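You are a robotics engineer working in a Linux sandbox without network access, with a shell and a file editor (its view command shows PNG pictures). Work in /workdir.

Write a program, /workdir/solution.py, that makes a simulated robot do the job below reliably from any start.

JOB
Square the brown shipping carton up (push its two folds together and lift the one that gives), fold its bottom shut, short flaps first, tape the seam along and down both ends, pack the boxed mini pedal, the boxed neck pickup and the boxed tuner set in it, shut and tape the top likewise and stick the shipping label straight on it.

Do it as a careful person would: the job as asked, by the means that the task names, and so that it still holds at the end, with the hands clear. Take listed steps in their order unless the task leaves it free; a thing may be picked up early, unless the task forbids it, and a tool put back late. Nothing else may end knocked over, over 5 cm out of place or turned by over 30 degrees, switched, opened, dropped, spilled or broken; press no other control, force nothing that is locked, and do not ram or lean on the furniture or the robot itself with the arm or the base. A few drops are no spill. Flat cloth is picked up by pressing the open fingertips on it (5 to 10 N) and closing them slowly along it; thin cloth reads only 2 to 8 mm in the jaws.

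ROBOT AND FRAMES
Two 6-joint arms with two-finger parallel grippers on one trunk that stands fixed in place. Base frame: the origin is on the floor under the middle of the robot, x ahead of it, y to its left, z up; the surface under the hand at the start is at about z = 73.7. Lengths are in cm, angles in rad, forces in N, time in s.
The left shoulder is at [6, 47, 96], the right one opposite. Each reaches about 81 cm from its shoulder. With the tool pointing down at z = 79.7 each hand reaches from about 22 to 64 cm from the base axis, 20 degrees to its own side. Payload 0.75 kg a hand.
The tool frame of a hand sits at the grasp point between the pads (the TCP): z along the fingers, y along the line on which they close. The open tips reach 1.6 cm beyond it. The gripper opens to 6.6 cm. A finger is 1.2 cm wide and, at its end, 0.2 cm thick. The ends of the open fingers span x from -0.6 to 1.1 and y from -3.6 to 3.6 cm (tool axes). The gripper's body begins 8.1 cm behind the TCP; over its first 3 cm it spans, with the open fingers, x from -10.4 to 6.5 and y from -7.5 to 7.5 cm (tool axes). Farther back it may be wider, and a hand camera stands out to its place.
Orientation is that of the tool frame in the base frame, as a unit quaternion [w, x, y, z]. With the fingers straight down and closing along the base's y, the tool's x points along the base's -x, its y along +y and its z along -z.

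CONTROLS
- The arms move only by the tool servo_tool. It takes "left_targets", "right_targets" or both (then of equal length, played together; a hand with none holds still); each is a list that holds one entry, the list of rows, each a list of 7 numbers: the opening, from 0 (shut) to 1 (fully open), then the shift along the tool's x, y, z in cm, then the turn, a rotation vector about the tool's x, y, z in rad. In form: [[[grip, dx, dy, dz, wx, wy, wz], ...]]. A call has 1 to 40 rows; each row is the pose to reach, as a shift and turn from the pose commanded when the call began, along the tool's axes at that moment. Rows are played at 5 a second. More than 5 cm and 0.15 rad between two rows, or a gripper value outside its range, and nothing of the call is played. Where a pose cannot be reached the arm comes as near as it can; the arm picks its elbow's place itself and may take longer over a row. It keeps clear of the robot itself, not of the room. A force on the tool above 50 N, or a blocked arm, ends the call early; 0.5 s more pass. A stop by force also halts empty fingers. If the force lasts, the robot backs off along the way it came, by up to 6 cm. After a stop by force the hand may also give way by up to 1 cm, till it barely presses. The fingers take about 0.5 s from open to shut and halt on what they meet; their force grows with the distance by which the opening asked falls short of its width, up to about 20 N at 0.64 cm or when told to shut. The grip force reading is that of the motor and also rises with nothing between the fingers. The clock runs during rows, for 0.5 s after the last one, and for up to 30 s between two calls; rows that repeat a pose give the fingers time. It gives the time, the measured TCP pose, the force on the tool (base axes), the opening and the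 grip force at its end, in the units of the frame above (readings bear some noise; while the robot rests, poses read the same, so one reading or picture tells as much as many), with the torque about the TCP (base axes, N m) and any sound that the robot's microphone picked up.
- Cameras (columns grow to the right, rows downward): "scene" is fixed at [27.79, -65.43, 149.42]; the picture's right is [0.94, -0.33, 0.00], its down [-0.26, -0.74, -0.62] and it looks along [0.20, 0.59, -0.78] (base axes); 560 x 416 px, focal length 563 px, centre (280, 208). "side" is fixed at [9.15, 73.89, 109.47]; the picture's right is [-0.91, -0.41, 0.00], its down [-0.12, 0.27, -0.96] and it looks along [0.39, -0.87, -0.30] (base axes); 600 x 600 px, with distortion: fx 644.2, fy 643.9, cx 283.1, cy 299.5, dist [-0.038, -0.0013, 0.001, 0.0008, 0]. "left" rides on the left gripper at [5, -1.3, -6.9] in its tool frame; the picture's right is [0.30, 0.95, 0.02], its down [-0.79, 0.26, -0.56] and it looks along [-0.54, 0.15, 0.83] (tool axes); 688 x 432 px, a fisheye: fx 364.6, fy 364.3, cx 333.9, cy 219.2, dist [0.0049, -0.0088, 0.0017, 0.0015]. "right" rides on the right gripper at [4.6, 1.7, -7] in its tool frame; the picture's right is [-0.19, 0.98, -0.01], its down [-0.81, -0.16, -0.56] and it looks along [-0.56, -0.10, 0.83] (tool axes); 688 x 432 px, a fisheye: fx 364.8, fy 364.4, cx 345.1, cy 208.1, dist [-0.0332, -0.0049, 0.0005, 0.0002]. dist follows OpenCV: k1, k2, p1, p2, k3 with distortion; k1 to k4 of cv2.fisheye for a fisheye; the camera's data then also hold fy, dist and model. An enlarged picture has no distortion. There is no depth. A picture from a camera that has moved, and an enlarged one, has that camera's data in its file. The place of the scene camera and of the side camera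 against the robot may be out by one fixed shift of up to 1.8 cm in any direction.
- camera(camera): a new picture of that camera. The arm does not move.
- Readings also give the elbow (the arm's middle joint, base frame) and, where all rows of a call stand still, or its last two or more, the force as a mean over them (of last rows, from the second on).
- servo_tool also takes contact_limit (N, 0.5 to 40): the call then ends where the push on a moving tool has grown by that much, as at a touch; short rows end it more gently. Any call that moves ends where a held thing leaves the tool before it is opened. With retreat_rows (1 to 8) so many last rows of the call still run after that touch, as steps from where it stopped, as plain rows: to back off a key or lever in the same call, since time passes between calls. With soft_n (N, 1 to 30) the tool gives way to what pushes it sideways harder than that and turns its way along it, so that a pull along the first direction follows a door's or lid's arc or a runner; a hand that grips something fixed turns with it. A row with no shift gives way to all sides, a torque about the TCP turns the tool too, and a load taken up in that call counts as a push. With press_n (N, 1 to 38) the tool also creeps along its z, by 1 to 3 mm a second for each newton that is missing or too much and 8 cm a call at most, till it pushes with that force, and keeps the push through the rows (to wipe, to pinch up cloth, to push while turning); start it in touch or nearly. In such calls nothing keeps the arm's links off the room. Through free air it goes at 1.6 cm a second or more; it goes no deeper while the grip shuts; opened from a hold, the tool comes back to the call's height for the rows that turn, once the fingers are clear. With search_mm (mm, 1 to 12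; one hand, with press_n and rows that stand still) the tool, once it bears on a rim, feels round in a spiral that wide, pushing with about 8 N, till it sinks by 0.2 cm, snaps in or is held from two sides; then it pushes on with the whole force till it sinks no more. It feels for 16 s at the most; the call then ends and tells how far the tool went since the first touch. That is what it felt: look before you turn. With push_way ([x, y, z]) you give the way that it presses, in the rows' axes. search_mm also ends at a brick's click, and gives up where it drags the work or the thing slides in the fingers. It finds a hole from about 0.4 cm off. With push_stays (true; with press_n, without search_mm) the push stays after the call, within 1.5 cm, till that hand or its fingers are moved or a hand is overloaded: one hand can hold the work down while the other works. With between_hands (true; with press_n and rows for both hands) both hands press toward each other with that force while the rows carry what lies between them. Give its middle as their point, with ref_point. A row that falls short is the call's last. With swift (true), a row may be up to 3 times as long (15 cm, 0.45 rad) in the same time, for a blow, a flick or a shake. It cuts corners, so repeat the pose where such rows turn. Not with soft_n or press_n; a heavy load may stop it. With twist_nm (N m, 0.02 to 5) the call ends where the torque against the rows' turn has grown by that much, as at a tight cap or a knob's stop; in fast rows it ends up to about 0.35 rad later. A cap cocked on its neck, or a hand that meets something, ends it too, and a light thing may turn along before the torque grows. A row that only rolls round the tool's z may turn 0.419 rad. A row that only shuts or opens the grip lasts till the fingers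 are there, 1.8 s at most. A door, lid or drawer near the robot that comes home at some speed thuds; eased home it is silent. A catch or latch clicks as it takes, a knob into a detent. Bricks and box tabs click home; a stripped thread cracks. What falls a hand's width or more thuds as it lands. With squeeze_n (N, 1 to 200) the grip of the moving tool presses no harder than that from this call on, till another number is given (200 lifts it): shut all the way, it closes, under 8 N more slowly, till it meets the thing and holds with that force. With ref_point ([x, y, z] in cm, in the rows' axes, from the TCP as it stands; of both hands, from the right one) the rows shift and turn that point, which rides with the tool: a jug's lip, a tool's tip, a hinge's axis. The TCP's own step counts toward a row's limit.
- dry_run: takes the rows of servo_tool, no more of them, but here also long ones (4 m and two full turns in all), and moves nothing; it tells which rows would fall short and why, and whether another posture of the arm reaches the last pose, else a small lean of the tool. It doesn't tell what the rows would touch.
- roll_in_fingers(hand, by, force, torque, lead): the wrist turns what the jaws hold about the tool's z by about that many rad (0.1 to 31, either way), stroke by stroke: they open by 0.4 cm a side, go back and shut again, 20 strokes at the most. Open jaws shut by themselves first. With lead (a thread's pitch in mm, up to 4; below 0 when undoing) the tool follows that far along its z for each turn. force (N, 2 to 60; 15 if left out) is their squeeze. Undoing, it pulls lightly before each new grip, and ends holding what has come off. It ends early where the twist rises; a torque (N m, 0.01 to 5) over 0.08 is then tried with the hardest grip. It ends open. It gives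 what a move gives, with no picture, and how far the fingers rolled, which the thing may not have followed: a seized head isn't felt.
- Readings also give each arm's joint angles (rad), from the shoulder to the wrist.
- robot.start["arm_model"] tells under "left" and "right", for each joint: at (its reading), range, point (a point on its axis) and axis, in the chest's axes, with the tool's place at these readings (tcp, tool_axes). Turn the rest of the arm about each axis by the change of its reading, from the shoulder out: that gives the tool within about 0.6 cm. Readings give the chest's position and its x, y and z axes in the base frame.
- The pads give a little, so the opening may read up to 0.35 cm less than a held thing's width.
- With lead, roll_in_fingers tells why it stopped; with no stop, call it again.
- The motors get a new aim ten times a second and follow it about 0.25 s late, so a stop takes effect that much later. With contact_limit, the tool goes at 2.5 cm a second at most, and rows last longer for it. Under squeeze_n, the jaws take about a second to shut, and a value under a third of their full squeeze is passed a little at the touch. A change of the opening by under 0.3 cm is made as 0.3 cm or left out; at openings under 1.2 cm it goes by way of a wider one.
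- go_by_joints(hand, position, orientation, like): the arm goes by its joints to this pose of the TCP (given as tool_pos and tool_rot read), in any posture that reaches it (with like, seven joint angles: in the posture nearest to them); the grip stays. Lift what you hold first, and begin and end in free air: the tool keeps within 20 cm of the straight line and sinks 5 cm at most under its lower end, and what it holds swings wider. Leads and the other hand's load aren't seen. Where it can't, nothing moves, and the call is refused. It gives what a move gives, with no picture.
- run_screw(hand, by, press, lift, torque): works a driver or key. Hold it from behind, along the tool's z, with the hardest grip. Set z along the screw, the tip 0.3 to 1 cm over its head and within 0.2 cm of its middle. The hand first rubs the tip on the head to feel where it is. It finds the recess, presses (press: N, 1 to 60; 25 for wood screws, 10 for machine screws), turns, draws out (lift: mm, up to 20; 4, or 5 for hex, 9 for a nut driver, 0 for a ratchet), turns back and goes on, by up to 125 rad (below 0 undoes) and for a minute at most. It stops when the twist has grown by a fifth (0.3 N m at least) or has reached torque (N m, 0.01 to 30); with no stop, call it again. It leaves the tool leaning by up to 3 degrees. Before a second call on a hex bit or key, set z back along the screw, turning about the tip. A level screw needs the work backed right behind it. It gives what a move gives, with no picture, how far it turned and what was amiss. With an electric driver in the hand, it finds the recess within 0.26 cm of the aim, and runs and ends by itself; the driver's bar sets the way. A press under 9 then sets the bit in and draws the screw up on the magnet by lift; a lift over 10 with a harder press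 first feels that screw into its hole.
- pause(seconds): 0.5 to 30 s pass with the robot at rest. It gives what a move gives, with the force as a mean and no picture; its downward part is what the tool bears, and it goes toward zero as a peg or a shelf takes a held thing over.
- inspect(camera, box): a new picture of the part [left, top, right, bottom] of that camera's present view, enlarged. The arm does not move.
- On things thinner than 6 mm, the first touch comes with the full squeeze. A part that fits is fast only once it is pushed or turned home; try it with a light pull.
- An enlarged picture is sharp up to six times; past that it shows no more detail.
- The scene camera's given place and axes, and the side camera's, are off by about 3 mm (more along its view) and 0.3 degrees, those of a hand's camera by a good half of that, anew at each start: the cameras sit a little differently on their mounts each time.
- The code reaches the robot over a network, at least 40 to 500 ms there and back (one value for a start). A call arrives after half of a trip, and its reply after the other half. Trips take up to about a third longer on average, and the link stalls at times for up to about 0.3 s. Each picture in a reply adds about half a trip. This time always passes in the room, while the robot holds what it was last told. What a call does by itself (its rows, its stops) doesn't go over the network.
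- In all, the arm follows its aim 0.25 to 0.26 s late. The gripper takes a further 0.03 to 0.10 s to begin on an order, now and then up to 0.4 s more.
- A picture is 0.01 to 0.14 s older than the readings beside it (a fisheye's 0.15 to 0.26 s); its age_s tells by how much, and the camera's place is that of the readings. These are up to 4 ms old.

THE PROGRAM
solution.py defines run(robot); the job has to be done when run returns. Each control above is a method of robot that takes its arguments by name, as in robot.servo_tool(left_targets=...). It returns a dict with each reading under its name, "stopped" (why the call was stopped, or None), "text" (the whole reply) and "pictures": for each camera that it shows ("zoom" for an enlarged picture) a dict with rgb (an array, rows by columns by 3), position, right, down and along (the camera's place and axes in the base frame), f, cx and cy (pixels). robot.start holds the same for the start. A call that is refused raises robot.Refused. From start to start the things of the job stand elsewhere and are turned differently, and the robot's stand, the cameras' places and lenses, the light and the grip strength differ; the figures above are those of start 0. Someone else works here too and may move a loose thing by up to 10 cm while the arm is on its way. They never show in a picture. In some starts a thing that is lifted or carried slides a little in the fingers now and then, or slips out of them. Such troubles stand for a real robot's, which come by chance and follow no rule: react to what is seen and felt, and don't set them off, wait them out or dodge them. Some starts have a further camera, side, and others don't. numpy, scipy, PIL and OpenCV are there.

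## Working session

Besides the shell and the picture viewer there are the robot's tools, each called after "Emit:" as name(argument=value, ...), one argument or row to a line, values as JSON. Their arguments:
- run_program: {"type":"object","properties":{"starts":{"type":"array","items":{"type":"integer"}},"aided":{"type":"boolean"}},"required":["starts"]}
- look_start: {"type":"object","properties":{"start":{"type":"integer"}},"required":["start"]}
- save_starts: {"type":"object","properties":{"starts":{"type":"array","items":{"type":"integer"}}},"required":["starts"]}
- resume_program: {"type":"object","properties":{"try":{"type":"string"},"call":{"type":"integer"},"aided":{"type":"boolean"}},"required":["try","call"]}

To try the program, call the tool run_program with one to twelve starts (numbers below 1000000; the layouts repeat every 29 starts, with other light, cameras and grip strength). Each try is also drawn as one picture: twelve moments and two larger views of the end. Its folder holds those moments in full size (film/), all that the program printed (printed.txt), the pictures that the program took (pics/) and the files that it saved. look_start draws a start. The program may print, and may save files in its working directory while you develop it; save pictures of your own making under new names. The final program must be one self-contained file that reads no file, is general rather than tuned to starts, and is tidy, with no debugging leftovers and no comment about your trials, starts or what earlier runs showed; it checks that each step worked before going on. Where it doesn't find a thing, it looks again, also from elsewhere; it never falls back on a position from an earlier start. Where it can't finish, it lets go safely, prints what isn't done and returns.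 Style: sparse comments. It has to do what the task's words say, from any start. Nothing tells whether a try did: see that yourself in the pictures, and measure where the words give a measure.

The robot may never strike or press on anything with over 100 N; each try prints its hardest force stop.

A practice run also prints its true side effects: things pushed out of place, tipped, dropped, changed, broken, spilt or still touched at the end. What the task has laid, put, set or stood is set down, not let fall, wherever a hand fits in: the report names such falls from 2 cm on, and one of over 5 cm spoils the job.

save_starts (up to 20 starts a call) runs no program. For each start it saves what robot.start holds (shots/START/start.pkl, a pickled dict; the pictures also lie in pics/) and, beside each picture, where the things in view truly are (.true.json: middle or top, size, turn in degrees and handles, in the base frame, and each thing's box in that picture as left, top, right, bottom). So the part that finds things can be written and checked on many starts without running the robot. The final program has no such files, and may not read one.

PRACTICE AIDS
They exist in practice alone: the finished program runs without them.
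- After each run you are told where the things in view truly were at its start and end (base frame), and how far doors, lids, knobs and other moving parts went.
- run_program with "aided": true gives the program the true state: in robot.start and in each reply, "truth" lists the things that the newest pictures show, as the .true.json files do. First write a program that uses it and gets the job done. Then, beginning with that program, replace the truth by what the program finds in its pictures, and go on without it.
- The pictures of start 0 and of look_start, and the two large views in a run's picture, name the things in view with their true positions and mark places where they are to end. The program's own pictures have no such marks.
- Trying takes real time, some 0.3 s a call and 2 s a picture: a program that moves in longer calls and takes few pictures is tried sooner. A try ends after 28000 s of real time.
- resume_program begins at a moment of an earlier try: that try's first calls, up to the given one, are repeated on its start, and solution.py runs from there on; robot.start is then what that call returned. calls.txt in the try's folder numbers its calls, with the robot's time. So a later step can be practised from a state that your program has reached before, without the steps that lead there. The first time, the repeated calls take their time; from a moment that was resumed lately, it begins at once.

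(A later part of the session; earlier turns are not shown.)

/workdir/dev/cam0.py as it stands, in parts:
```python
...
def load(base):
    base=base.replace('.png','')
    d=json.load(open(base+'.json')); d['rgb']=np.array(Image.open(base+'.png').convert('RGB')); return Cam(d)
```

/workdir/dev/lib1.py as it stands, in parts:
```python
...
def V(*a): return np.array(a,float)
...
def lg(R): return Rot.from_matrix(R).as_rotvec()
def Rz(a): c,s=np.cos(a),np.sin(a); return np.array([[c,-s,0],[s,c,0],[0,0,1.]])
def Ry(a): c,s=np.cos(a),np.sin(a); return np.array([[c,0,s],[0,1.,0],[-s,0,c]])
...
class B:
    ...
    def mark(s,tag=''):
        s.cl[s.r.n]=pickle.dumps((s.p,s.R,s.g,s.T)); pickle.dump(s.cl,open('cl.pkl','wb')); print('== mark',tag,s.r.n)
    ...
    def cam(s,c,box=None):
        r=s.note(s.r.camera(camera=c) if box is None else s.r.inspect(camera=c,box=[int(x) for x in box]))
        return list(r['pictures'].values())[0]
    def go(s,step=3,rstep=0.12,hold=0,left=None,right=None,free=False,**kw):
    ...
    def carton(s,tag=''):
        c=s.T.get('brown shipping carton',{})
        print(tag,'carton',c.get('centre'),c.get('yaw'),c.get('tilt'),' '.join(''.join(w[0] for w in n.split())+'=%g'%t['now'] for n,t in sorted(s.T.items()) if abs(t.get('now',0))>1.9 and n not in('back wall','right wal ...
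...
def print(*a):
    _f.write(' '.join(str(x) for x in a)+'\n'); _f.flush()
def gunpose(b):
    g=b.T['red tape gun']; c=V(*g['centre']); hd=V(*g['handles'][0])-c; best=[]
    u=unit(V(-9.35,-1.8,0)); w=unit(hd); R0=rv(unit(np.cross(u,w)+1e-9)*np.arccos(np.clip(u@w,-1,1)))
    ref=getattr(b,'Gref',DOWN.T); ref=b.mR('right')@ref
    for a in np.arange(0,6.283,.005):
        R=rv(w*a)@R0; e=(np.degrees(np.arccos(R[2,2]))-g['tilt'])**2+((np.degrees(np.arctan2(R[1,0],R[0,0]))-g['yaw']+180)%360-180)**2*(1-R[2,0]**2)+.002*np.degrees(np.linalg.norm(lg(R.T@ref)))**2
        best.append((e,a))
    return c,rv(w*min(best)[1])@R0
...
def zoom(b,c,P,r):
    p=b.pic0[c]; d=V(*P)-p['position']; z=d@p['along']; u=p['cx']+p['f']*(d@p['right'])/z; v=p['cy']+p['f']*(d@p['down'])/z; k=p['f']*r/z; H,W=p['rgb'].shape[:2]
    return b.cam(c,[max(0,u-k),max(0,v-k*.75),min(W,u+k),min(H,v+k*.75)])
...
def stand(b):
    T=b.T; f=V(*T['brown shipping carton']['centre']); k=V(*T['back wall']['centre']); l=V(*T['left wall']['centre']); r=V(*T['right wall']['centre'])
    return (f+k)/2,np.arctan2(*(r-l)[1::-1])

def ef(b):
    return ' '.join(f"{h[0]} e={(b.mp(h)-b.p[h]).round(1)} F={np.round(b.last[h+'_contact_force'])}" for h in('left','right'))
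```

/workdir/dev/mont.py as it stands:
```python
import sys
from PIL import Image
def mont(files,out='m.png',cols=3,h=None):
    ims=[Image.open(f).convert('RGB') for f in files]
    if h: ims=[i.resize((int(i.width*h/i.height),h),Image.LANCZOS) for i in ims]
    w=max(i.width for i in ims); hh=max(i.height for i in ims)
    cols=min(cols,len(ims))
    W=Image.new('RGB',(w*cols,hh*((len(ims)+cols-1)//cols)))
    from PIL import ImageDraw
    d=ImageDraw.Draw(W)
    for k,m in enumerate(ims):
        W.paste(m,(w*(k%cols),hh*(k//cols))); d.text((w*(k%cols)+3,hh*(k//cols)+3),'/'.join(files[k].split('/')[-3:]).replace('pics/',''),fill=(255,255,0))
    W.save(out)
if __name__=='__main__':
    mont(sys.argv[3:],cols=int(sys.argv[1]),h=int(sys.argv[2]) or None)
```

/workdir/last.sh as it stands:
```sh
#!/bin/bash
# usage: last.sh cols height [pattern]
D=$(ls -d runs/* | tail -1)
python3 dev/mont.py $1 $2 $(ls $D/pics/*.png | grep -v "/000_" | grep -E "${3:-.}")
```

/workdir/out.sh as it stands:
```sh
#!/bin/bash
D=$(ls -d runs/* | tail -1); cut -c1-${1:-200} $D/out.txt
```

Emit:
resume_program(
  try="025_start2",
  call=106,
  aided=true,
)

```text
start 2: the program ran to its end; ended at 183 s after 24 calls; force stops 0; side effects: ship box back bottom is still touched; ship box front bottom is still touched; ship gun is still touched; picture: runs/026_start2/film.png
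truly, at the start (base frame, cm): brown shipping carton middle [42.6, -10.9, 73.9], turned -100.0 degrees; boxed mini pedal middle [33.5, 19.7, 75.9], turned -99.0 degrees; brown shipping carton inside top [38.2, -10.1, 82.6], turned -100.0 degrees; boxed neck pickup middle [50.5, 23.7, 75.6], turned 85.0 degrees; boxed tuner set middle [41.8, 20.6, 75.7], turned 70.0 degrees; shipping label middle [61.8, 20.1, 81.3], turned -74.0 degrees; brown shipping carton left bottom flap middle [34.3, -5.8, 74.6], turned to 0.0 degrees (shut 90.0, open 0.0); brown shipping carton front bottom flap middle [33.3, -9.2, 73.9], turned to 0.0 degrees (shut 90.0, open 0.0); brown shipping carton left wall middle [43.2, -7.4, 74.6], turned to 2.0 degrees (shut 90.0, open 0.0); brown shipping carton back bottom flap middle [30.3, -25.9, 74.9], turned to 0.0 degrees (shut 90.0, open 0.0); brown shipping carton right bottom flap middle [30.0, -29.4, 74.2], turned to -0.0 degrees (shut 90.0, open 0.0); brown shipping carton back wall middle [39.5, -27.6, 74.9], turned to 178.0 degrees (shut 90.0, open 0.0); brown shipping carton left top flap middle [52.0, -9.1, 74.6], turned to 0.0 degrees (shut 90.0, open 0.0); brown shipping carton front top flap middle [51.8, -12.6, 73.9], turned to 0.0 degrees (shut 90.0, open 0.0); power lead middle [42.6, 35.1, 74.0]; brown shipping carton right wall middle [38.9, -31.1, 74.2], turned to 2.0 degrees (shut 90.0, open 0.0)
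truly, at the end (base frame, cm): brown shipping carton middle [36.2, -15.9, 87.4], turned 1.0 degrees; boxed mini pedal middle [33.5, 19.7, 75.9], turned -99.0 degrees; boxed neck pickup middle [50.5, 23.7, 75.6], turned 85.0 degrees; boxed tuner set middle [41.4, 20.9, 75.7], turned 69.0 degrees; shipping label middle [61.8, 20.1, 81.3], turned -74.0 degrees; brown shipping carton back bottom flap middle [36.2, -2.7, 93.6], turned to 74.3 degrees (shut 90.0, open 0.0); brown shipping carton left bottom flap middle [28.3, -7.4, 92.1], turned to 89.5 degrees (shut 90.0, open 0.0); brown shipping carton front bottom flap middle [36.1, -11.6, 92.9], turned to 84.6 degrees (shut 90.0, open 0.0); red tape gun middle [57.5, -9.9, 100.2], turned 91.0 degrees; brown shipping carton back wall middle [36.2, 1.5, 87.4], turned to 90.9 degrees (shut 90.0, open 0.0); brown shipping carton left wall middle [24.0, -7.3, 87.4], turned to 89.1 degrees (shut 90.0, open 0.0); brown shipping carton right wall middle [48.4, -7.0, 87.4], turned to 89.1 degrees (shut 90.0, open 0.0); brown shipping carton back top flap middle [36.2, 1.5, 78.0], turned to 0.5 degrees (shut 90.0, open 0.0); brown shipping carton left top flap middle [24.0, -7.3, 78.4], turned to 0.0 degrees (shut 90.0, open 0.0); brown shipping carton front top flap middle [36.2, -15.6, 78.0], turned to 4.0 degrees (shut 90.0, open 0.0); brown shipping carton right top flap middle [48.4, -7.0, 78.4], turned to 0.0 degrees (shut 90.0, open 0.0)
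truly, parts that move: brown shipping carton left bottom flap turns from 90 (shut) to 0 (open) degrees: 0 at the start, 0 to 90 on the way, 89.5 at the end; brown shipping carton front bottom flap turns from 90 (shut) to 0 (open) degrees: 0 at the start, 0 to 90.3 on the way, 84.6 at the end; brown shipping carton left wall turns from 90 (shut) to 0 (open) degrees: 2 at the start, 2 to 89.3 on the way, 89.1 at the end; brown shipping carton back bottom flap turns from 90 (shut) to 0 (open) degrees: 0 at the start, -1.4 to 90.3 on the way, 74.3 at the end; brown shipping carton right bottom flap turns from 90 (shut) to 0 (open) degrees: -0 at the start, -0 to 90 on the way, 87.8 at the end; brown shipping carton back wall turns from 90 (shut) to 0 (open) degrees: 178 at the start, 90.7 to 178 on the way, 90.9 at the end; brown shipping carton left top flap turns from 90 (shut) to 0 (open) degrees: 0 at the start, 0 to 0 on the way, 0 at the end; brown shipping carton front top flap turns from 90 (shut) to 0 (open) degrees: 0 at the start, -1.8 to 4.7 on the way, 4 at the end
```

```bash
cd /workdir; ./out.sh 170 ; ./last.sh 3 300 '/1(4[3-9]|[5-9])'
```

```text
4 carton [36.0, -15.2, 87.4] 0.0 90 bbf=49.2 fbf=62 ftf=2.6 lbf=88.5 lw=89.3 rbf=87.8
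    l e=[-0.1 -0.1 -0.3] F=[-0. -1.  7.] r e=[-0.2  0.3 -0.1] F=[-10.  -1.  -4.]
2 carton [36.1, -15.7, 87.4] 1.0 90 bbf=51.5 fbf=72.4 ftf=4 lbf=89 lw=89.2 rbf=87.8
    l e=[-0.1 -0.1  0.3] F=[-0. -1.  9.] r e=[-0.2  0.3 -0.1] F=[-10.  -1.  -4.]
1 carton [36.2, -15.9, 87.4] 1.0 90 bbf=58.1 fbf=77.4 ftf=4.7 lbf=89.2 lw=89.2 rbf=87.8
    l e=[-0.1 -0.2  0.6] F=[-0. -1. 11.] r e=[-0.2  0.3 -0.1] F=[-9. -0. -4.]
0 carton [36.2, -16.0, 87.4] 1.0 90 bbf=66.9 fbf=81.5 ftf=4.6 lbf=89.4 lw=89.2 rbf=87.8
    l e=[-0.1 -0.3  1. ] F=[-0. -2. 12.] r e=[-0.2  0.3 -0.1] F=[-9.  0. -4.]
-0.5 carton [36.2, -15.9, 87.4] 1.0 90 bbf=73.3 fbf=84.1 ftf=4.2 lbf=89.5 lw=89.2 rbf=87.8
    l e=[-0.1 -0.4  1.1] F=[ 1. -3. 12.] r e=[-0.2  0.3 -0.1] F=[-10.   0.  -5.]
== mark  118
grip roller [ 62.1  -51.56  76.7 ] gx [ 0.99  0.15 -0.  ] grip at [-4.51 -1.87 -0.63] slip [0. 0. 1.] F [3.8, -0.2, 6.1] gap 2.33
== mark  121
up roller [ 60.46 -50.68  90.57] gx [ 0.87  0.19 -0.45] grip at [-4.68 -1.76 -0.56] slip [11. 24. -5.] F [0.9, -1.0, -11.6] gap 2.2
hang roller [ 43.51 -32.6   85.87] gx [-0.05  0.29 -0.96] grip at [-6.34 -1.28  0.63] slip [15. 17. -2.] F [14.2, -4.2, -9.1] gap 2.2
wait roller [ 43.43 -32.39  85.94] gx [-0.05  0.29 -0.96] grip at [-6.35 -1.23  0.68] slip [13. 17. -1.] F [14.2, -5.0, -8.2] gap 2.2
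== mark  124
[36.2  -7.2  92.65] 0.01639197430800528
(16, -18, -5) roller [ 52.39 -25.04  87.73] gx [-0.03  0.28 -0.96] grip at [-6.66 -1.3   0.69] slip [11. 17. -2.] F [-15.6, 1.0, -3.5] gap 2.2
(16, 0, -5) roller [52.8  -6.92 87.18] gx [ 0.    0.26 -0.96] grip at [-6.78 -0.98  0.74] slip [ 9. 17. -3.] F [-18.0, -5.5, -3.6] gap 2.2
(16, 0, -5) roller [52.47 -7.12 86.39] gx [-0.01  0.26 -0.96] grip at [-6.86 -0.92  0.73] slip [11. 17. -4.] F [18.2, 3.5, -6.0] gap 2.2
== mark  130
```

View /workdir/m.png

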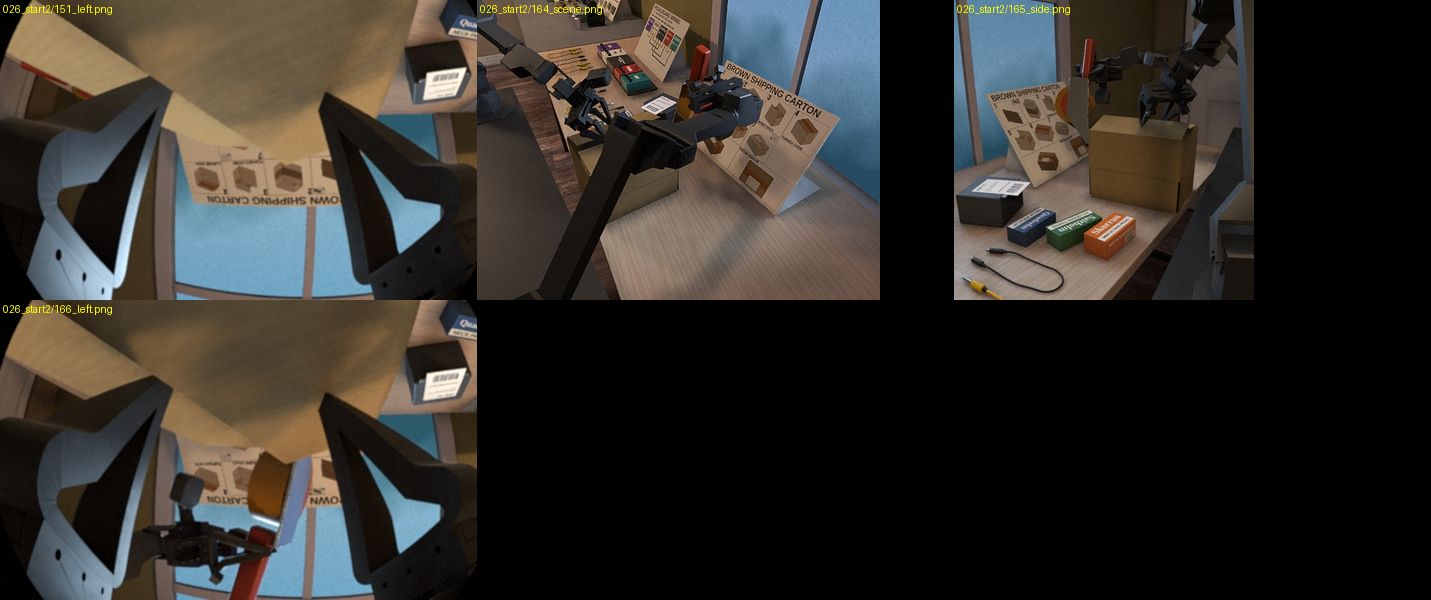

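```bash
cd /workdir && ls && cat mk.py && cat dev/lib1.py && cat dev/e.py && cat out.sh last.sh
```

```text
dev
last.sh
m.png
m1.png
mk.py
out.sh
out.txt
pics
runs
shots
show.py
solution.py
start0
import sys,pickle,glob,os
res=None
if len(sys.argv)>2:
    d=glob.glob('runs/%03d_*'%int(sys.argv[1]))[0]; n=int(sys.argv[2])
    cl=pickle.load(open(d+'/cl.pkl','rb')) if os.path.exists(d+'/cl.pkl') else {}
    res={'n':n,'s':cl[n].hex() if n in cl else None}; print(d,n,n in cl)
open('solution.py','w').write('RES=%r\n'%res+open('dev/lib1.py').read()+open('dev/e.py').read())
import numpy as np, cv2, json, pickle
from scipy.spatial.transform import Rotation as Rot
np.set_printoptions(precision=2,suppress=True,linewidth=200)
rad=np.radians
def V(*a): return np.array(a,float)
def unit(v): return v/np.linalg.norm(v)
def quat_R(q): return Rot.from_quat([q[1],q[2],q[3],q[0]]).as_matrix()
def rv(w): return Rot.from_rotvec(w).as_matrix()
def lg(R): return Rot.from_matrix(R).as_rotvec()
def Rz(a): c,s=np.cos(a),np.sin(a); return np.array([[c,-s,0],[s,c,0],[0,0,1.]])
def Ry(a): c,s=np.cos(a),np.sin(a); return np.array([[c,0,s],[0,1.,0],[-s,0,c]])
def Rx(a): c,s=np.cos(a),np.sin(a); return np.array([[1.,0,0],[0,c,-s],[0,s,c]])
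DOWN=np.array([[-1.,0,0],[0,1,0],[0,0,-1]])
M0=np.array([[0,0,1.],[0,1,0],[-1,0,0]])
UP=V(0,0,1)
def frame(z,x=None,y=None):
    z=unit(V(*z))
    if x is not None: x=V(*x); x=unit(x-z*(x@z)); y=np.cross(z,x)
    else: y=V(*y); y=unit(y-z*(y@z)); x=np.cross(y,z)
    return np.array([x,y,z]).T
SH={'left':V(6,47,96),'right':V(6,-47,96)}
SG={'left':V(-1,1,1,-1,1,-1),'right':np.ones(6)}
LO=V(-3.054,-1.815,0.035,-3.054,-1.8326,-3.054); HI=V(3.054,1.2217,3.1067,3.054,2.199,3.054)
def fk(h,q,full=False):
    A=Rz(q[0])@Ry(q[1]); e=SH[h]+A@V(5.955,0,30); Bm=A@Ry(q[2]-np.pi/2); w=e+Bm@V(30,0,0)
    R=Bm@Rx(q[3])@Ry(q[4])@Rx(q[5])@M0
    return (w+20*R[:,2],R,e,w) if full else (w+20*R[:,2],R)
def ik(h,p,R,flip=False):
    w=p-20*R[:,2]-SH[h]; r=np.hypot(w[0],w[1]); d=np.hypot(r,w[2]); L=np.hypot(5.955,30); o=np.arctan2(5.955,30)
    d=min(d,L+30-.05)
    q1=np.arctan2(w[1],w[0]); a=np.arccos((L*L+d*d-900)/(2*L*d)); b=np.arccos((L*L+900-d*d)/(60*L))
    q2=np.arctan2(r,w[2])-a-o; q3=np.pi-b+o
    W=(Rz(q1)@Ry(q2+q3-np.pi/2)).T@R@M0.T
    q5=np.arccos(np.clip(W[0,0],-1,1)); s=-1 if flip else 1
    return V(q1,q2,q3,np.arctan2(s*W[1,0],-s*W[2,0]),s*q5,np.arctan2(s*W[0,1],s*W[0,2]))
class Cnt:
    def __init__(s,r,n): s._r=r; s.n=n; s.Refused=r.Refused
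    def __getattr__(s,k):
        f=getattr(s._r,k)
        def g(**kw): s.n+=1; return f(**kw)
        return g
class B:
    def __init__(s,robot):
        s.cl={}; s.r=Cnt(robot,RES['n'] if RES else 0); s.last=robot.start; s.T={}; s.log=[]; s.note(robot.start)
        s.p={};s.R={};s.g={}
        if 'left_tool_pos' not in s.last: s.last=robot.pause(seconds=0.5)
        for h in('left','right'):
            s.sync(h); s.g[h]=0. if s.last[h+'_finger_force']>3 else min(1,s.last[h+'_finger_gap']/6.6)
        if RES and RES['s']:
            s.p,s.R,s.g,T=pickle.loads(bytes.fromhex(RES['s'])); s.T={**T,**s.T}
    def mark(s,tag=''):
        s.cl[s.r.n]=pickle.dumps((s.p,s.R,s.g,s.T)); pickle.dump(s.cl,open('cl.pkl','wb')); print('== mark',tag,s.r.n)
    def note(s,r):
        for t in r.get('truth',[]): s.T[t['name'].replace('brown shipping carton ','')]=t
        return r
    def mp(s,h): return np.array(s.last[h+'_tool_pos'])
    def mR(s,h): return quat_R(s.last[h+'_tool_rot'])
    def q(s,h): return np.delete(s.last[h+'_joint angles'],2)*SG[h]
    def sync(s,h): s.p[h]=s.mp(h); s.R[h]=s.mR(h)
    def cam(s,c,box=None):
        r=s.note(s.r.camera(camera=c) if box is None else s.r.inspect(camera=c,box=[int(x) for x in box]))
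        return list(r['pictures'].values())[0]
    def go(s,step=3,rstep=0.12,hold=0,left=None,right=None,free=False,**kw):
        paths={h:P if isinstance(P,list) else [P] for h,P in(('left',left),('right',right)) if P is not None}
        cur={h:(s.p[h],s.R[h],s.g[h]) for h in paths}; rows={h:[] for h in paths}
        for k in range(max(len(P) for P in paths.values())):
            tg={}; n=1
            for h,P in paths.items():
                w=list(P[min(k,len(P)-1)])+[None]*2
                tg[h]=tuple(cur[h][i] if w[i] is None else (np.array(w[i],float) if i<2 else w[i]) for i in range(3))
                n=int(max(n,np.ceil(np.linalg.norm(tg[h][0]-cur[h][0])/step-1e-6),np.ceil(np.linalg.norm(lg(cur[h][1].T@tg[h][1]))/rstep-1e-6)))
            qs={h:(ik(h,*cur[h][:2]),ik(h,*tg[h][:2])) for h in paths}
            def pose(h,u):
                p=cur[h][0]+(tg[h][0]-cur[h][0])*u
                R=fk(h,qs[h][0]+(qs[h][1]-qs[h][0])*u)[1] if free else cur[h][1]@rv(lg(cur[h][1].T@tg[h][1])*u)
                q=ik(h,p,R); p2,R2=fk(h,np.clip(q,LO+.02,HI-.02))
                return p2,R2,np.linalg.norm(p2-p)+20*np.linalg.norm(lg(R2.T@R))
            while True:
                seg={h:[pose(h,i/n) for i in range(n+1)] for h in paths}
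                if all(np.linalg.norm(lg(a[1].T@c[1]))<.148 and np.linalg.norm(a[0]-c[0])<4.9 for h in paths for a,c in zip(seg[h],seg[h][1:])) or n>200: break
                n+=1+n//6
            for h in paths:
                rows[h]+=[(p,R,tg[h][2]) for p,R,_ in seg[h][1:]]
                if max(x[2] for x in seg[h])>.2: print('  CLIP',h,round(max(x[2] for x in seg[h]),1),'end',round(seg[h][-1][2],1),qs[h][1])
            cur=tg
        for h in rows: rows[h]+=[rows[h][-1]]*hold
        N=len(rows[h])
        for i in range(0,N,40):
            a={h+'_targets':[[[float(x) for x in (g,*(s.R[h].T@(p-s.p[h])),*lg(s.R[h].T@R))] for p,R,g in rows[h][i:i+40]]] for h in rows}
            s.last=s.note(s.r.servo_tool(**a,**kw)); p0=dict(s.p)
            for h in rows: s.p[h],s.R[h],s.g[h]=rows[h][min(N,i+40)-1]
            extra=[l for l in s.last['text'].split('\n') if not l.startswith(('left_','right_','clock','chest','left joints','right joints','stops so far','stopped'))]
            if extra: print('  !',extra)
            if s.last['stopped']:
                print('  STOP',s.last['stopped'][:100])
                for h in rows:
                    if "row's line" in s.last['stopped']:
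                        P=np.array([p0[h]]+[r[0] for r in rows[h][i:i+40]]); Q=np.concatenate([np.linspace(P[j],P[j+1],20) for j in range(len(P)-1)])
                        j=np.argmin(np.linalg.norm(Q-s.mp(h),axis=1)); s.p[h]=Q[j]; s.R[h]=rows[h][i+j//20][1]
                    else: s.sync(h)
                return False
            if 'press_n' not in kw: s.log.append({h:(s.p[h],s.R[h],s.q(h),s.last[h+'_contact_force'],s.last[h+'_moment'],s.mp(h),s.mR(h)) for h in rows}); pickle.dump(s.log,open('log.pkl','wb'))
        return True
    def touch(s,h,d=(0,0,-1),far=4,st=0.3):
        d=V(*d); lag=[]; F=[]; start=s.p[h]
        for i in range(int(far/st)):
            lag.append((s.p[h]-s.mp(h))@d); F.append(-V(*s.last[h+'_contact_force'])@d)
            if len(lag)>1 and (lag[-1]-min(lag[-3:])>0.35 and F[-1]-min(F[-3:])>2 or F[-1]-min(F[-3:])>8): break
            s.go(**{h:(s.p[h]+d*st,)})
        print('touch',h,np.array(lag),np.array(F))
    def settle(s,n=1,**tg):
        for i in range(n):
            s.go(**{h:(s.p[h]+V(*t[0])-s.mp(h),t[1]@s.mR(h).T@s.R[h]) for h,t in tg.items()})
    def st(s,tag,*hs):
        for h in hs: print(f"{tag} t={s.last['clock']} {h} p={s.mp(h)} err={s.mp(h)-s.p[h]} rerr={np.degrees(lg(s.mR(h)@s.R[h].T)).round(1)} F={s.last[h+'_contact_force']} gap={s.last[h+'_finger_gap']} gf={s.last[h+'_finger_force']}")
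    def carton(s,tag=''):
        c=s.T.get('brown shipping carton',{})
        print(tag,'carton',c.get('centre'),c.get('yaw'),c.get('tilt'),' '.join(''.join(w[0] for w in n.split())+'=%g'%t['now'] for n,t in sorted(s.T.items()) if abs(t.get('now',0))>1.9 and n not in('back wall','right wall')))
_f=open('out.txt','w')
def print(*a):
    _f.write(' '.join(str(x) for x in a)+'\n'); _f.flush()
def gunpose(b):
    g=b.T['red tape gun']; c=V(*g['centre']); hd=V(*g['handles'][0])-c; best=[]
    u=unit(V(-9.35,-1.8,0)); w=unit(hd); R0=rv(unit(np.cross(u,w)+1e-9)*np.arccos(np.clip(u@w,-1,1)))
    ref=getattr(b,'Gref',DOWN.T); ref=b.mR('right')@ref
    for a in np.arange(0,6.283,.005):
        R=rv(w*a)@R0; e=(np.degrees(np.arccos(R[2,2]))-g['tilt'])**2+((np.degrees(np.arctan2(R[1,0],R[0,0]))-g['yaw']+180)%360-180)**2*(1-R[2,0]**2)+.002*np.degrees(np.linalg.norm(lg(R.T@ref)))**2
        best.append((e,a))
    return c,rv(w*min(best)[1])@R0
def gun(b,tag=''):
    c,G=gunpose(b); R=b.mR('right')
    print(tag,'roller',c+G@V(14.1,-5,0),'gx',G[:,0],'grip at',G.T@(b.mp('right')-c),'slip',np.degrees(lg(R.T@G@getattr(b,'Gref',DOWN.T).T)).round(),'F',b.last['right_contact_force'],'gap',b.last['right_finger_gap'])
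    return c,G
def zoom(b,c,P,r):
    p=b.pic0[c]; d=V(*P)-p['position']; z=d@p['along']; u=p['cx']+p['f']*(d@p['right'])/z; v=p['cy']+p['f']*(d@p['down'])/z; k=p['f']*r/z; H,W=p['rgb'].shape[:2]
    return b.cam(c,[max(0,u-k),max(0,v-k*.75),min(W,u+k),min(H,v+k*.75)])
def chk(h,P):
    for p in P if isinstance(P,list) else [P]:
        q=ik(h,V(*p[0]),p[1]); print('ik',h,q,'' if q is not None and (q>LO).all() and (q<HI).all() else 'BAD')
def resync(b,h):
    q=Rot.from_matrix(b.R[h]).as_quat(); b.last=b.note(b.r.go_by_joints(hand=h,position=[float(x) for x in b.p[h]],orientation=[float(x) for x in (q[3],*q[:3])]))
def stand(b):
    T=b.T; f=V(*T['brown shipping carton']['centre']); k=V(*T['back wall']['centre']); l=V(*T['left wall']['centre']); r=V(*T['right wall']['centre'])
    return (f+k)/2,np.arctan2(*(r-l)[1::-1])

def ef(b):
    return ' '.join(f"{h[0]} e={(b.mp(h)-b.p[h]).round(1)} F={np.round(b.last[h+'_contact_force'])}" for h in('left','right'))
def run(robot):
    b=B(robot); z0=73.7; tip=V(.25,0,1.6); b.pic0={c:b.cam(c) for c in('scene','side')}
    b.go(right=([42,-45,100],DOWN,.7),free=True); b.cam('right')
    C,a=stand(b); C[2]=z0+18.95; A=Rz(a)
    R=A@Rz(-.5)@Ry(-.6)@DOWN
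    b.go(left=(C+A@V(-3,0,10)-R@tip,R,1),free=True)
    b.settle(left=(C+A@V(-3,0,8)-R@tip,R))
    p0=b.p['left']-V(0,0,8)
    for z in(4,2,1,0,-.5):
        b.go(left=(p0+V(0,0,z),),step=1); b.carton(z); print('   ',ef(b))
    b.cam('left'); b.mark()
    g=b.T['red tape gun']; G=Rz(rad(g['yaw'])); gc=V(*g['centre'][:2],z0)
    b.go(right=[(gc+G@V(-4.5,-1.75,10),G@DOWN,.7),(gc+G@V(-4.5,-1.75,3),G@DOWN,.7)],step=2.5)
    b.settle(right=(gc+G@V(-4.5,-1.75,2.4),G@DOWN))
    b.go(right=(None,None,0),hold=3); gun(b,'grip'); b.mark()
    b.go(right=(b.p['right']+V(0,0,24),),step=2); gun(b,'up')
    H=np.array([[0,0,-1.],[1,0,0],[0,-1,0]]).T
    b.go(right=([48,-38,z0+33],H@DOWN),step=2,rstep=.1); gun(b,'hang')
    b.go(right=(None,),hold=25); gun(b,'wait'); b.mark()
    C,a=stand(b); C[2]=z0+18.95; A=Rz(a); print(C,a)
    def roller(*p,n=1,step=1.5):
        for i in range(n):
            c,G=gunpose(b); b.go(right=(b.p['right']+C+A@V(*p)-c-G@V(14.1,-5,0),),step=step); gun(b,p)
    roller(16,-18,-5); roller(16,0,-5,n=2); b.cam('scene'); b.cam('side'); b.cam('left'); b.mark()
#!/bin/bash
D=$(ls -d runs/* | tail -1); cut -c1-${1:-200} $D/out.txt
#!/bin/bash
# usage: last.sh cols height [pattern]
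D=$(ls -d runs/* | tail -1)
python3 dev/mont.py $1 $2 $(ls $D/pics/*.png | grep -v "/000_" | grep -E "${3:-.}")
```

View /workdir/start0/pics/000_scene.png

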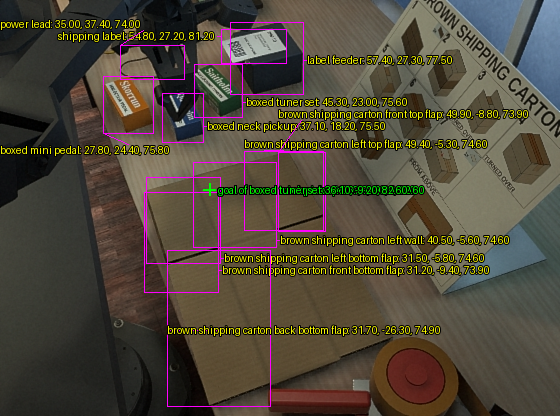

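```bash
cd /workdir && ls runs && ls runs/026*/ runs/026*/pics && cat start0/pics/000_scene.true.json 2>/dev/null | head -c 6000; ls start0/pics shots/0/pics
```

```text
002_start0
003_start2
004_start0
005_start1
006_start0
007_start16
008_start16
009_start2
010_start2
011_start3
012_start3
013_start3
014_start3
015_start2
016_start2
017_start2
018_start2
019_start2
020_start2
021_start2
022_start2
023_start2
024_start2
025_start2
026_start2
runs/026_start2/:
calls.txt
cl.pkl
film
film.png
log.pkl
out.txt
pics
printed.txt
solution.py

runs/026_start2/pics:
138_scene.json
138_scene.png
139_scene.json
139_scene.png
140_side.json
140_side.png
142_right.json
142_right.png
151_left.json
151_left.png
164_scene.json
164_scene.png
165_side.json
165_side.png
166_left.json
166_left.png
shots/0/pics:
000_left.json
000_left.png
000_left.true.json
000_right.json
000_right.png
000_right.true.json
000_scene.json
000_scene.png
000_scene.true.json
000_side.json
000_side.png
000_side.true.json

start0/pics:
000_left.json
000_left.png
000_right.json
000_right.png
000_scene.json
000_scene.png
000_side.json
000_side.png
```

```bash
cd /workdir && python3 dev/mont.py 3 430 runs/026_start2/pics/16[456]*.png && cat dev/mont.py && tail -n 8 runs/026_start2/out.txt | cut -c1-220; python3 -c "
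import json
for t in json.load(open('shots/0/pics/000_scene.true.json')): print(t)
" | cut -c1-330
```

```text
import sys
from PIL import Image
def mont(files,out='m.png',cols=3,h=None):
    ims=[Image.open(f).convert('RGB') for f in files]
    if h: ims=[i.resize((int(i.width*h/i.height),h),Image.LANCZOS) for i in ims]
    w=max(i.width for i in ims); hh=max(i.height for i in ims)
    cols=min(cols,len(ims))
    W=Image.new('RGB',(w*cols,hh*((len(ims)+cols-1)//cols)))
    from PIL import ImageDraw
    d=ImageDraw.Draw(W)
    for k,m in enumerate(ims):
        W.paste(m,(w*(k%cols),hh*(k//cols))); d.text((w*(k%cols)+3,hh*(k//cols)+3),'/'.join(files[k].split('/')[-3:]).replace('pics/',''),fill=(255,255,0))
    W.save(out)
if __name__=='__main__':
    mont(sys.argv[3:],cols=int(sys.argv[1]),h=int(sys.argv[2]) or None)
hang roller [ 43.51 -32.6   85.87] gx [-0.05  0.29 -0.96] grip at [-6.34 -1.28  0.63] slip [15. 17. -2.] F [14.2, -4.2, -9.1] gap 2.2
wait roller [ 43.43 -32.39  85.94] gx [-0.05  0.29 -0.96] grip at [-6.35 -1.23  0.68] slip [13. 17. -1.] F [14.2, -5.0, -8.2] gap 2.2
== mark  124
[36.2  -7.2  92.65] 0.01639197430800528
(16, -18, -5) roller [ 52.39 -25.04  87.73] gx [-0.03  0.28 -0.96] grip at [-6.66 -1.3   0.69] slip [11. 17. -2.] F [-15.6, 1.0, -3.5] gap 2.2
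(16, 0, -5) roller [52.8  -6.92 87.18] gx [ 0.    0.26 -0.96] grip at [-6.78 -0.98  0.74] slip [ 9. 17. -3.] F [-18.0, -5.5, -3.6] gap 2.2
(16, 0, -5) roller [52.47 -7.12 86.39] gx [-0.01  0.26 -0.96] grip at [-6.86 -0.92  0.73] slip [11. 17. -4.] F [18.2, 3.5, -6.0] gap 2.2
== mark  130
time_s
things
```

View /workdir/m.png

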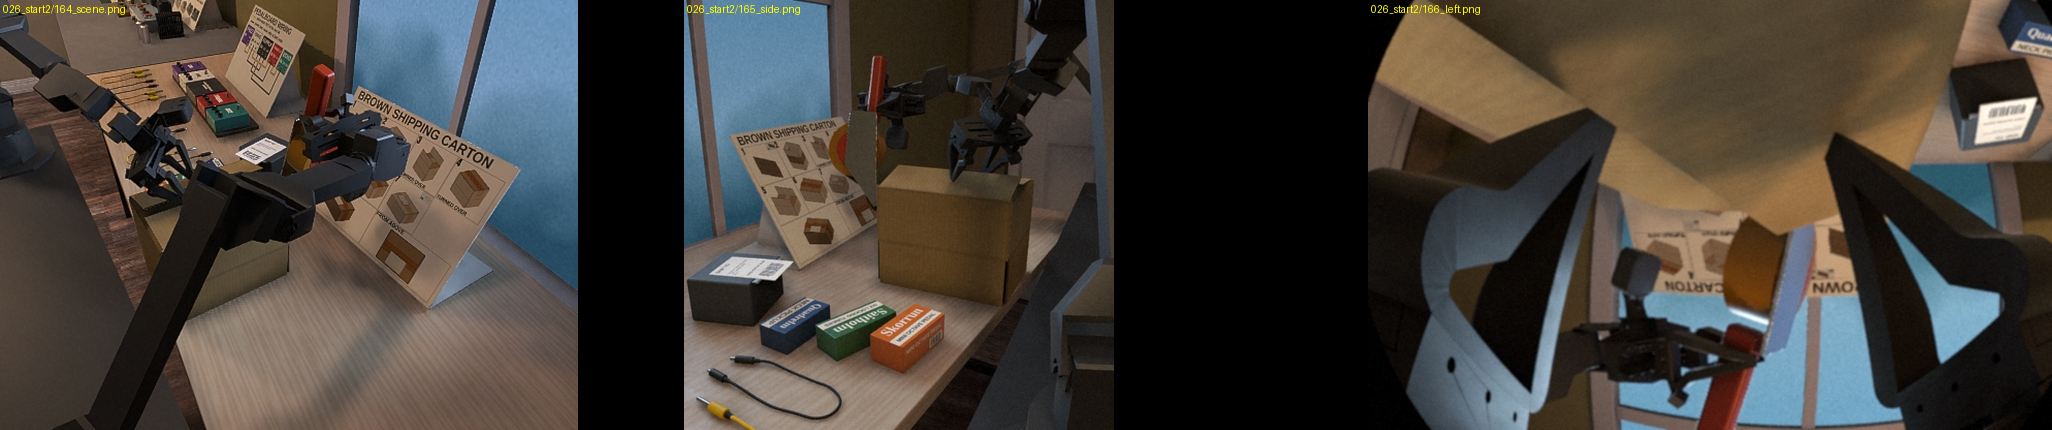

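```bash
cd /workdir && python3 dev/mont.py 2 600 runs/026_start2/pics/142_right.png && python3 -c "
import json
for t in json.load(open('shots/0/pics/000_scene.true.json'))['things']: print(t)
" | cut -c1-260; ls runs/00[2-9]*/pics | grep zoom | head -30
```

```text
{'name': 'brown shipping carton', 'centre': [40.6, -9.1, 73.9], 'size': [24.0, 10.1, 0.4], 'yaw': -88.0, 'tilt': 0, 'foot_top_z': [73.7, 74.1]}
{'name': 'boxed mini pedal', 'centre': [27.8, 24.4, 75.8], 'size': [10.8, 5.5, 4.2], 'yaw': -79.0, 'tilt': 0, 'foot_top_z': [73.7, 77.9], 'box': [103, 76, 153, 133]}
{'name': 'brown shipping carton inside', 'top': [36.1, -9.2, 82.6], 'size': [22.8, 15.8], 'yaw': -88.0}
{'name': 'boxed neck pickup', 'centre': [37.1, 18.2, 75.5], 'size': [10.0, 5.2, 3.6], 'yaw': -86.0, 'tilt': 0, 'foot_top_z': [73.7, 77.3], 'box': [162, 93, 203, 142]}
{'name': 'boxed tuner set', 'centre': [45.3, 23.0, 75.6], 'size': [11.2, 5.0, 3.8], 'yaw': -74.0, 'tilt': 0, 'foot_top_z': [73.7, 77.5], 'box': [194, 64, 242, 117]}
{'name': 'shipping label', 'centre': [54.8, 27.2, 81.2], 'size': [7.6, 11.4, 0.0], 'yaw': -87.0, 'tilt': 0, 'foot_top_z': [81.2, 81.3], 'box': [221, 29, 286, 63]}
{'name': 'brown shipping carton left bottom flap', 'centre': [31.5, -5.8, 74.6], 'handles': [[28.1, -8.7, 74.7]], 'moves': 'turns', 'axis': [0.03, -1.0, 0.03], 'pivot': [35.8, -5.7, 74.6], 'now': 0.0, 'shut_open': [90.0, 0.0], 'box': [146, 177, 220, 263]}
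{'name': 'power plug', 'centre': [43.6, 30.7, 74.2], 'size': [1.1, 1.1, 4.4], 'yaw': -105.0, 'tilt': 90, 'foot_top_z': [73.7, 74.8]}
{'name': 'brown shipping carton left wall', 'centre': [40.5, -5.6, 74.6], 'moves': 'turns', 'axis': [-1.0, -0.03, 0.0], 'pivot': [40.7, -14.1, 74.7], 'now': 2.0, 'shut_open': [90.0, 0.0], 'box': [193, 162, 276, 247]}
{'name': 'brown shipping carton front bottom flap', 'centre': [31.2, -9.4, 73.9], 'handles': [[27.6, -5.6, 73.9]], 'moves': 'turns', 'axis': [-0.03, 1.0, 0.0], 'pivot': [35.5, -9.2, 73.9], 'now': 0.0, 'shut_open': [90.0, 0.0], 'box': [144, 192, 218, 292]}
{'name': 'label feeder', 'centre': [57.4, 27.3, 77.5], 'size': [12.0, 11.8, 7.5], 'yaw': -87.0, 'tilt': 0, 'foot_top_z': [73.7, 81.2], 'box': [230, 22, 303, 94]}
{'name': 'power lead', 'centre': [35.0, 37.4, 74.0], 'corners': [[28.6, 36.5, 73.9], [41.7, 31.2, 74.2], [43.9, 42.1, 74.2], [29.2, 40.1, 73.9]], 'top_z': 74.3, 'box': [120, 45, 184, 79]}
{'name': 'brown shipping carton left top flap', 'centre': [49.4, -5.3, 74.6], 'handles': [[52.9, -5.2, 74.6]], 'moves': 'turns', 'axis': [-0.03, 1.0, -0.03], 'pivot': [45.1, -5.4, 74.6], 'now': 0.0, 'shut_open': [90.0, 0.0], 'box': [244, 151, 323, 230]}
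{'name': 'brown shipping carton front top flap', 'centre': [49.9, -8.8, 73.9], 'handles': [[53.4, -8.7, 73.9]], 'moves': 'turns', 'axis': [0.03, -1.0, 0.0], 'pivot': [45.6, -8.9, 73.9], 'now': 0.0, 'shut_open': [90.0, 0.0], 'box': [278, 152, 325, 231]}
{'name': 'power plug', 'centre': [45.9, 42.8, 74.2], 'size': [1.1, 1.1, 4.4], 'yaw': -71.0, 'tilt': 90, 'foot_top_z': [73.7, 74.8]}
{'name': 'brown shipping carton back bottom flap', 'centre': [31.7, -26.3, 74.9], 'handles': [[28.3, -30.3, 74.9]], 'moves': 'turns', 'axis': [0.03, -1.0, 0.0], 'pivot': [36.0, -26.2, 74.9], 'now': 0.0, 'shut_open': [90.0, 0.0], 'box': [167, 250, 270, 406]}
001_zoom.json
001_zoom.png
001_zoom.json
001_zoom.png
002_zoom.json
002_zoom.png
003_zoom.json
003_zoom.png
004_zoom.json
004_zoom.png
005_zoom.json
005_zoom.png
008_zoom.json
008_zoom.png
012_zoom.json
012_zoom.png
004_zoom.json
004_zoom.png
007_zoom.json
007_zoom.png
009_zoom.json
009_zoom.png
002_zoom.json
002_zoom.png
003_zoom.json
003_zoom.png
007_zoom.json
007_zoom.png
010_zoom.json
010_zoom.png
```

View /workdir/m.png

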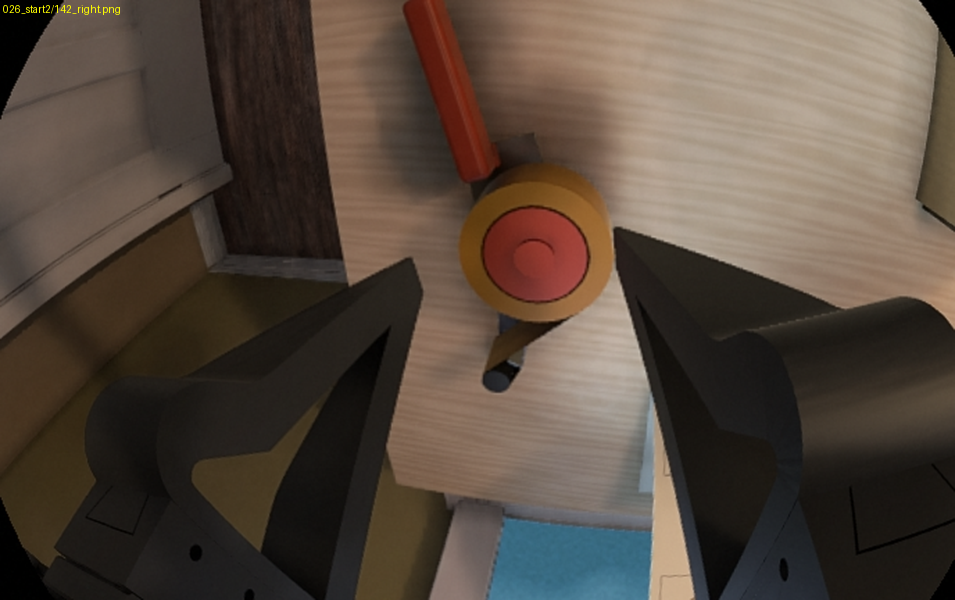

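```bash
cd /workdir && cat > dev/e.py <<'EOF'
def run(robot):
    b=B(robot); z0=73.7; tip=V(.25,0,1.6); b.pic0={c:b.cam(c) for c in('scene','side')}; b.cam('left')
    H=np.array([[0,0,-1.],[1,0,0],[0,-1,0]]).T
    def cf():
        C,a=stand(b); C[2]=z0+18.95; return C,Rz(a)
    def roller(*p,n=1,step=1.5,lean=None):
        for i in range(n):
            C,A=cf(); c,G=gunpose(b); r=c+G@V(14.1,-5,0)
            D=np.eye(3) if lean is None else A@Ry(-lean)@H@G.T
            b.go(right=(C+A@V(*p)+D@(b.p['right']-r),D@b.R['right']),step=step,rstep=.06); rep(p)
    def rep(tag):
        C,A=cf(); c,G=gunpose(b); print(tag,'roller',A.T@(c+G@V(14.1,-5,0)-C),'rot',np.degrees(lg(A.T@G@H.T)).round(),'C',C[:2],ef(b))
    b.go(left=(b.p['left']+V(-2,0,-.7),),step=1); b.carton('p'); print(ef(b))
    roller(16,0,-5,n=3,lean=0)
    roller(13.6,0,-5,n=1,lean=0)
    for i in range(3):
        b.go(right=(b.p['right']+V(-.7,0,0),),step=1); rep('in')
    b.cam('side'); b.mark()
    for i in range(7):
        b.go(right=(b.p['right']+V(0,0,1),),step=.5); rep('up')
    b.carton('p'); C,A=cf(); zoom(b,'side',C+V(12,0,-2),8); b.cam('right'); b.mark()
    print([k for k in b.T])
EOF
python3 mk.py 26 130
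```

```text
runs/026_start2 130 True
```

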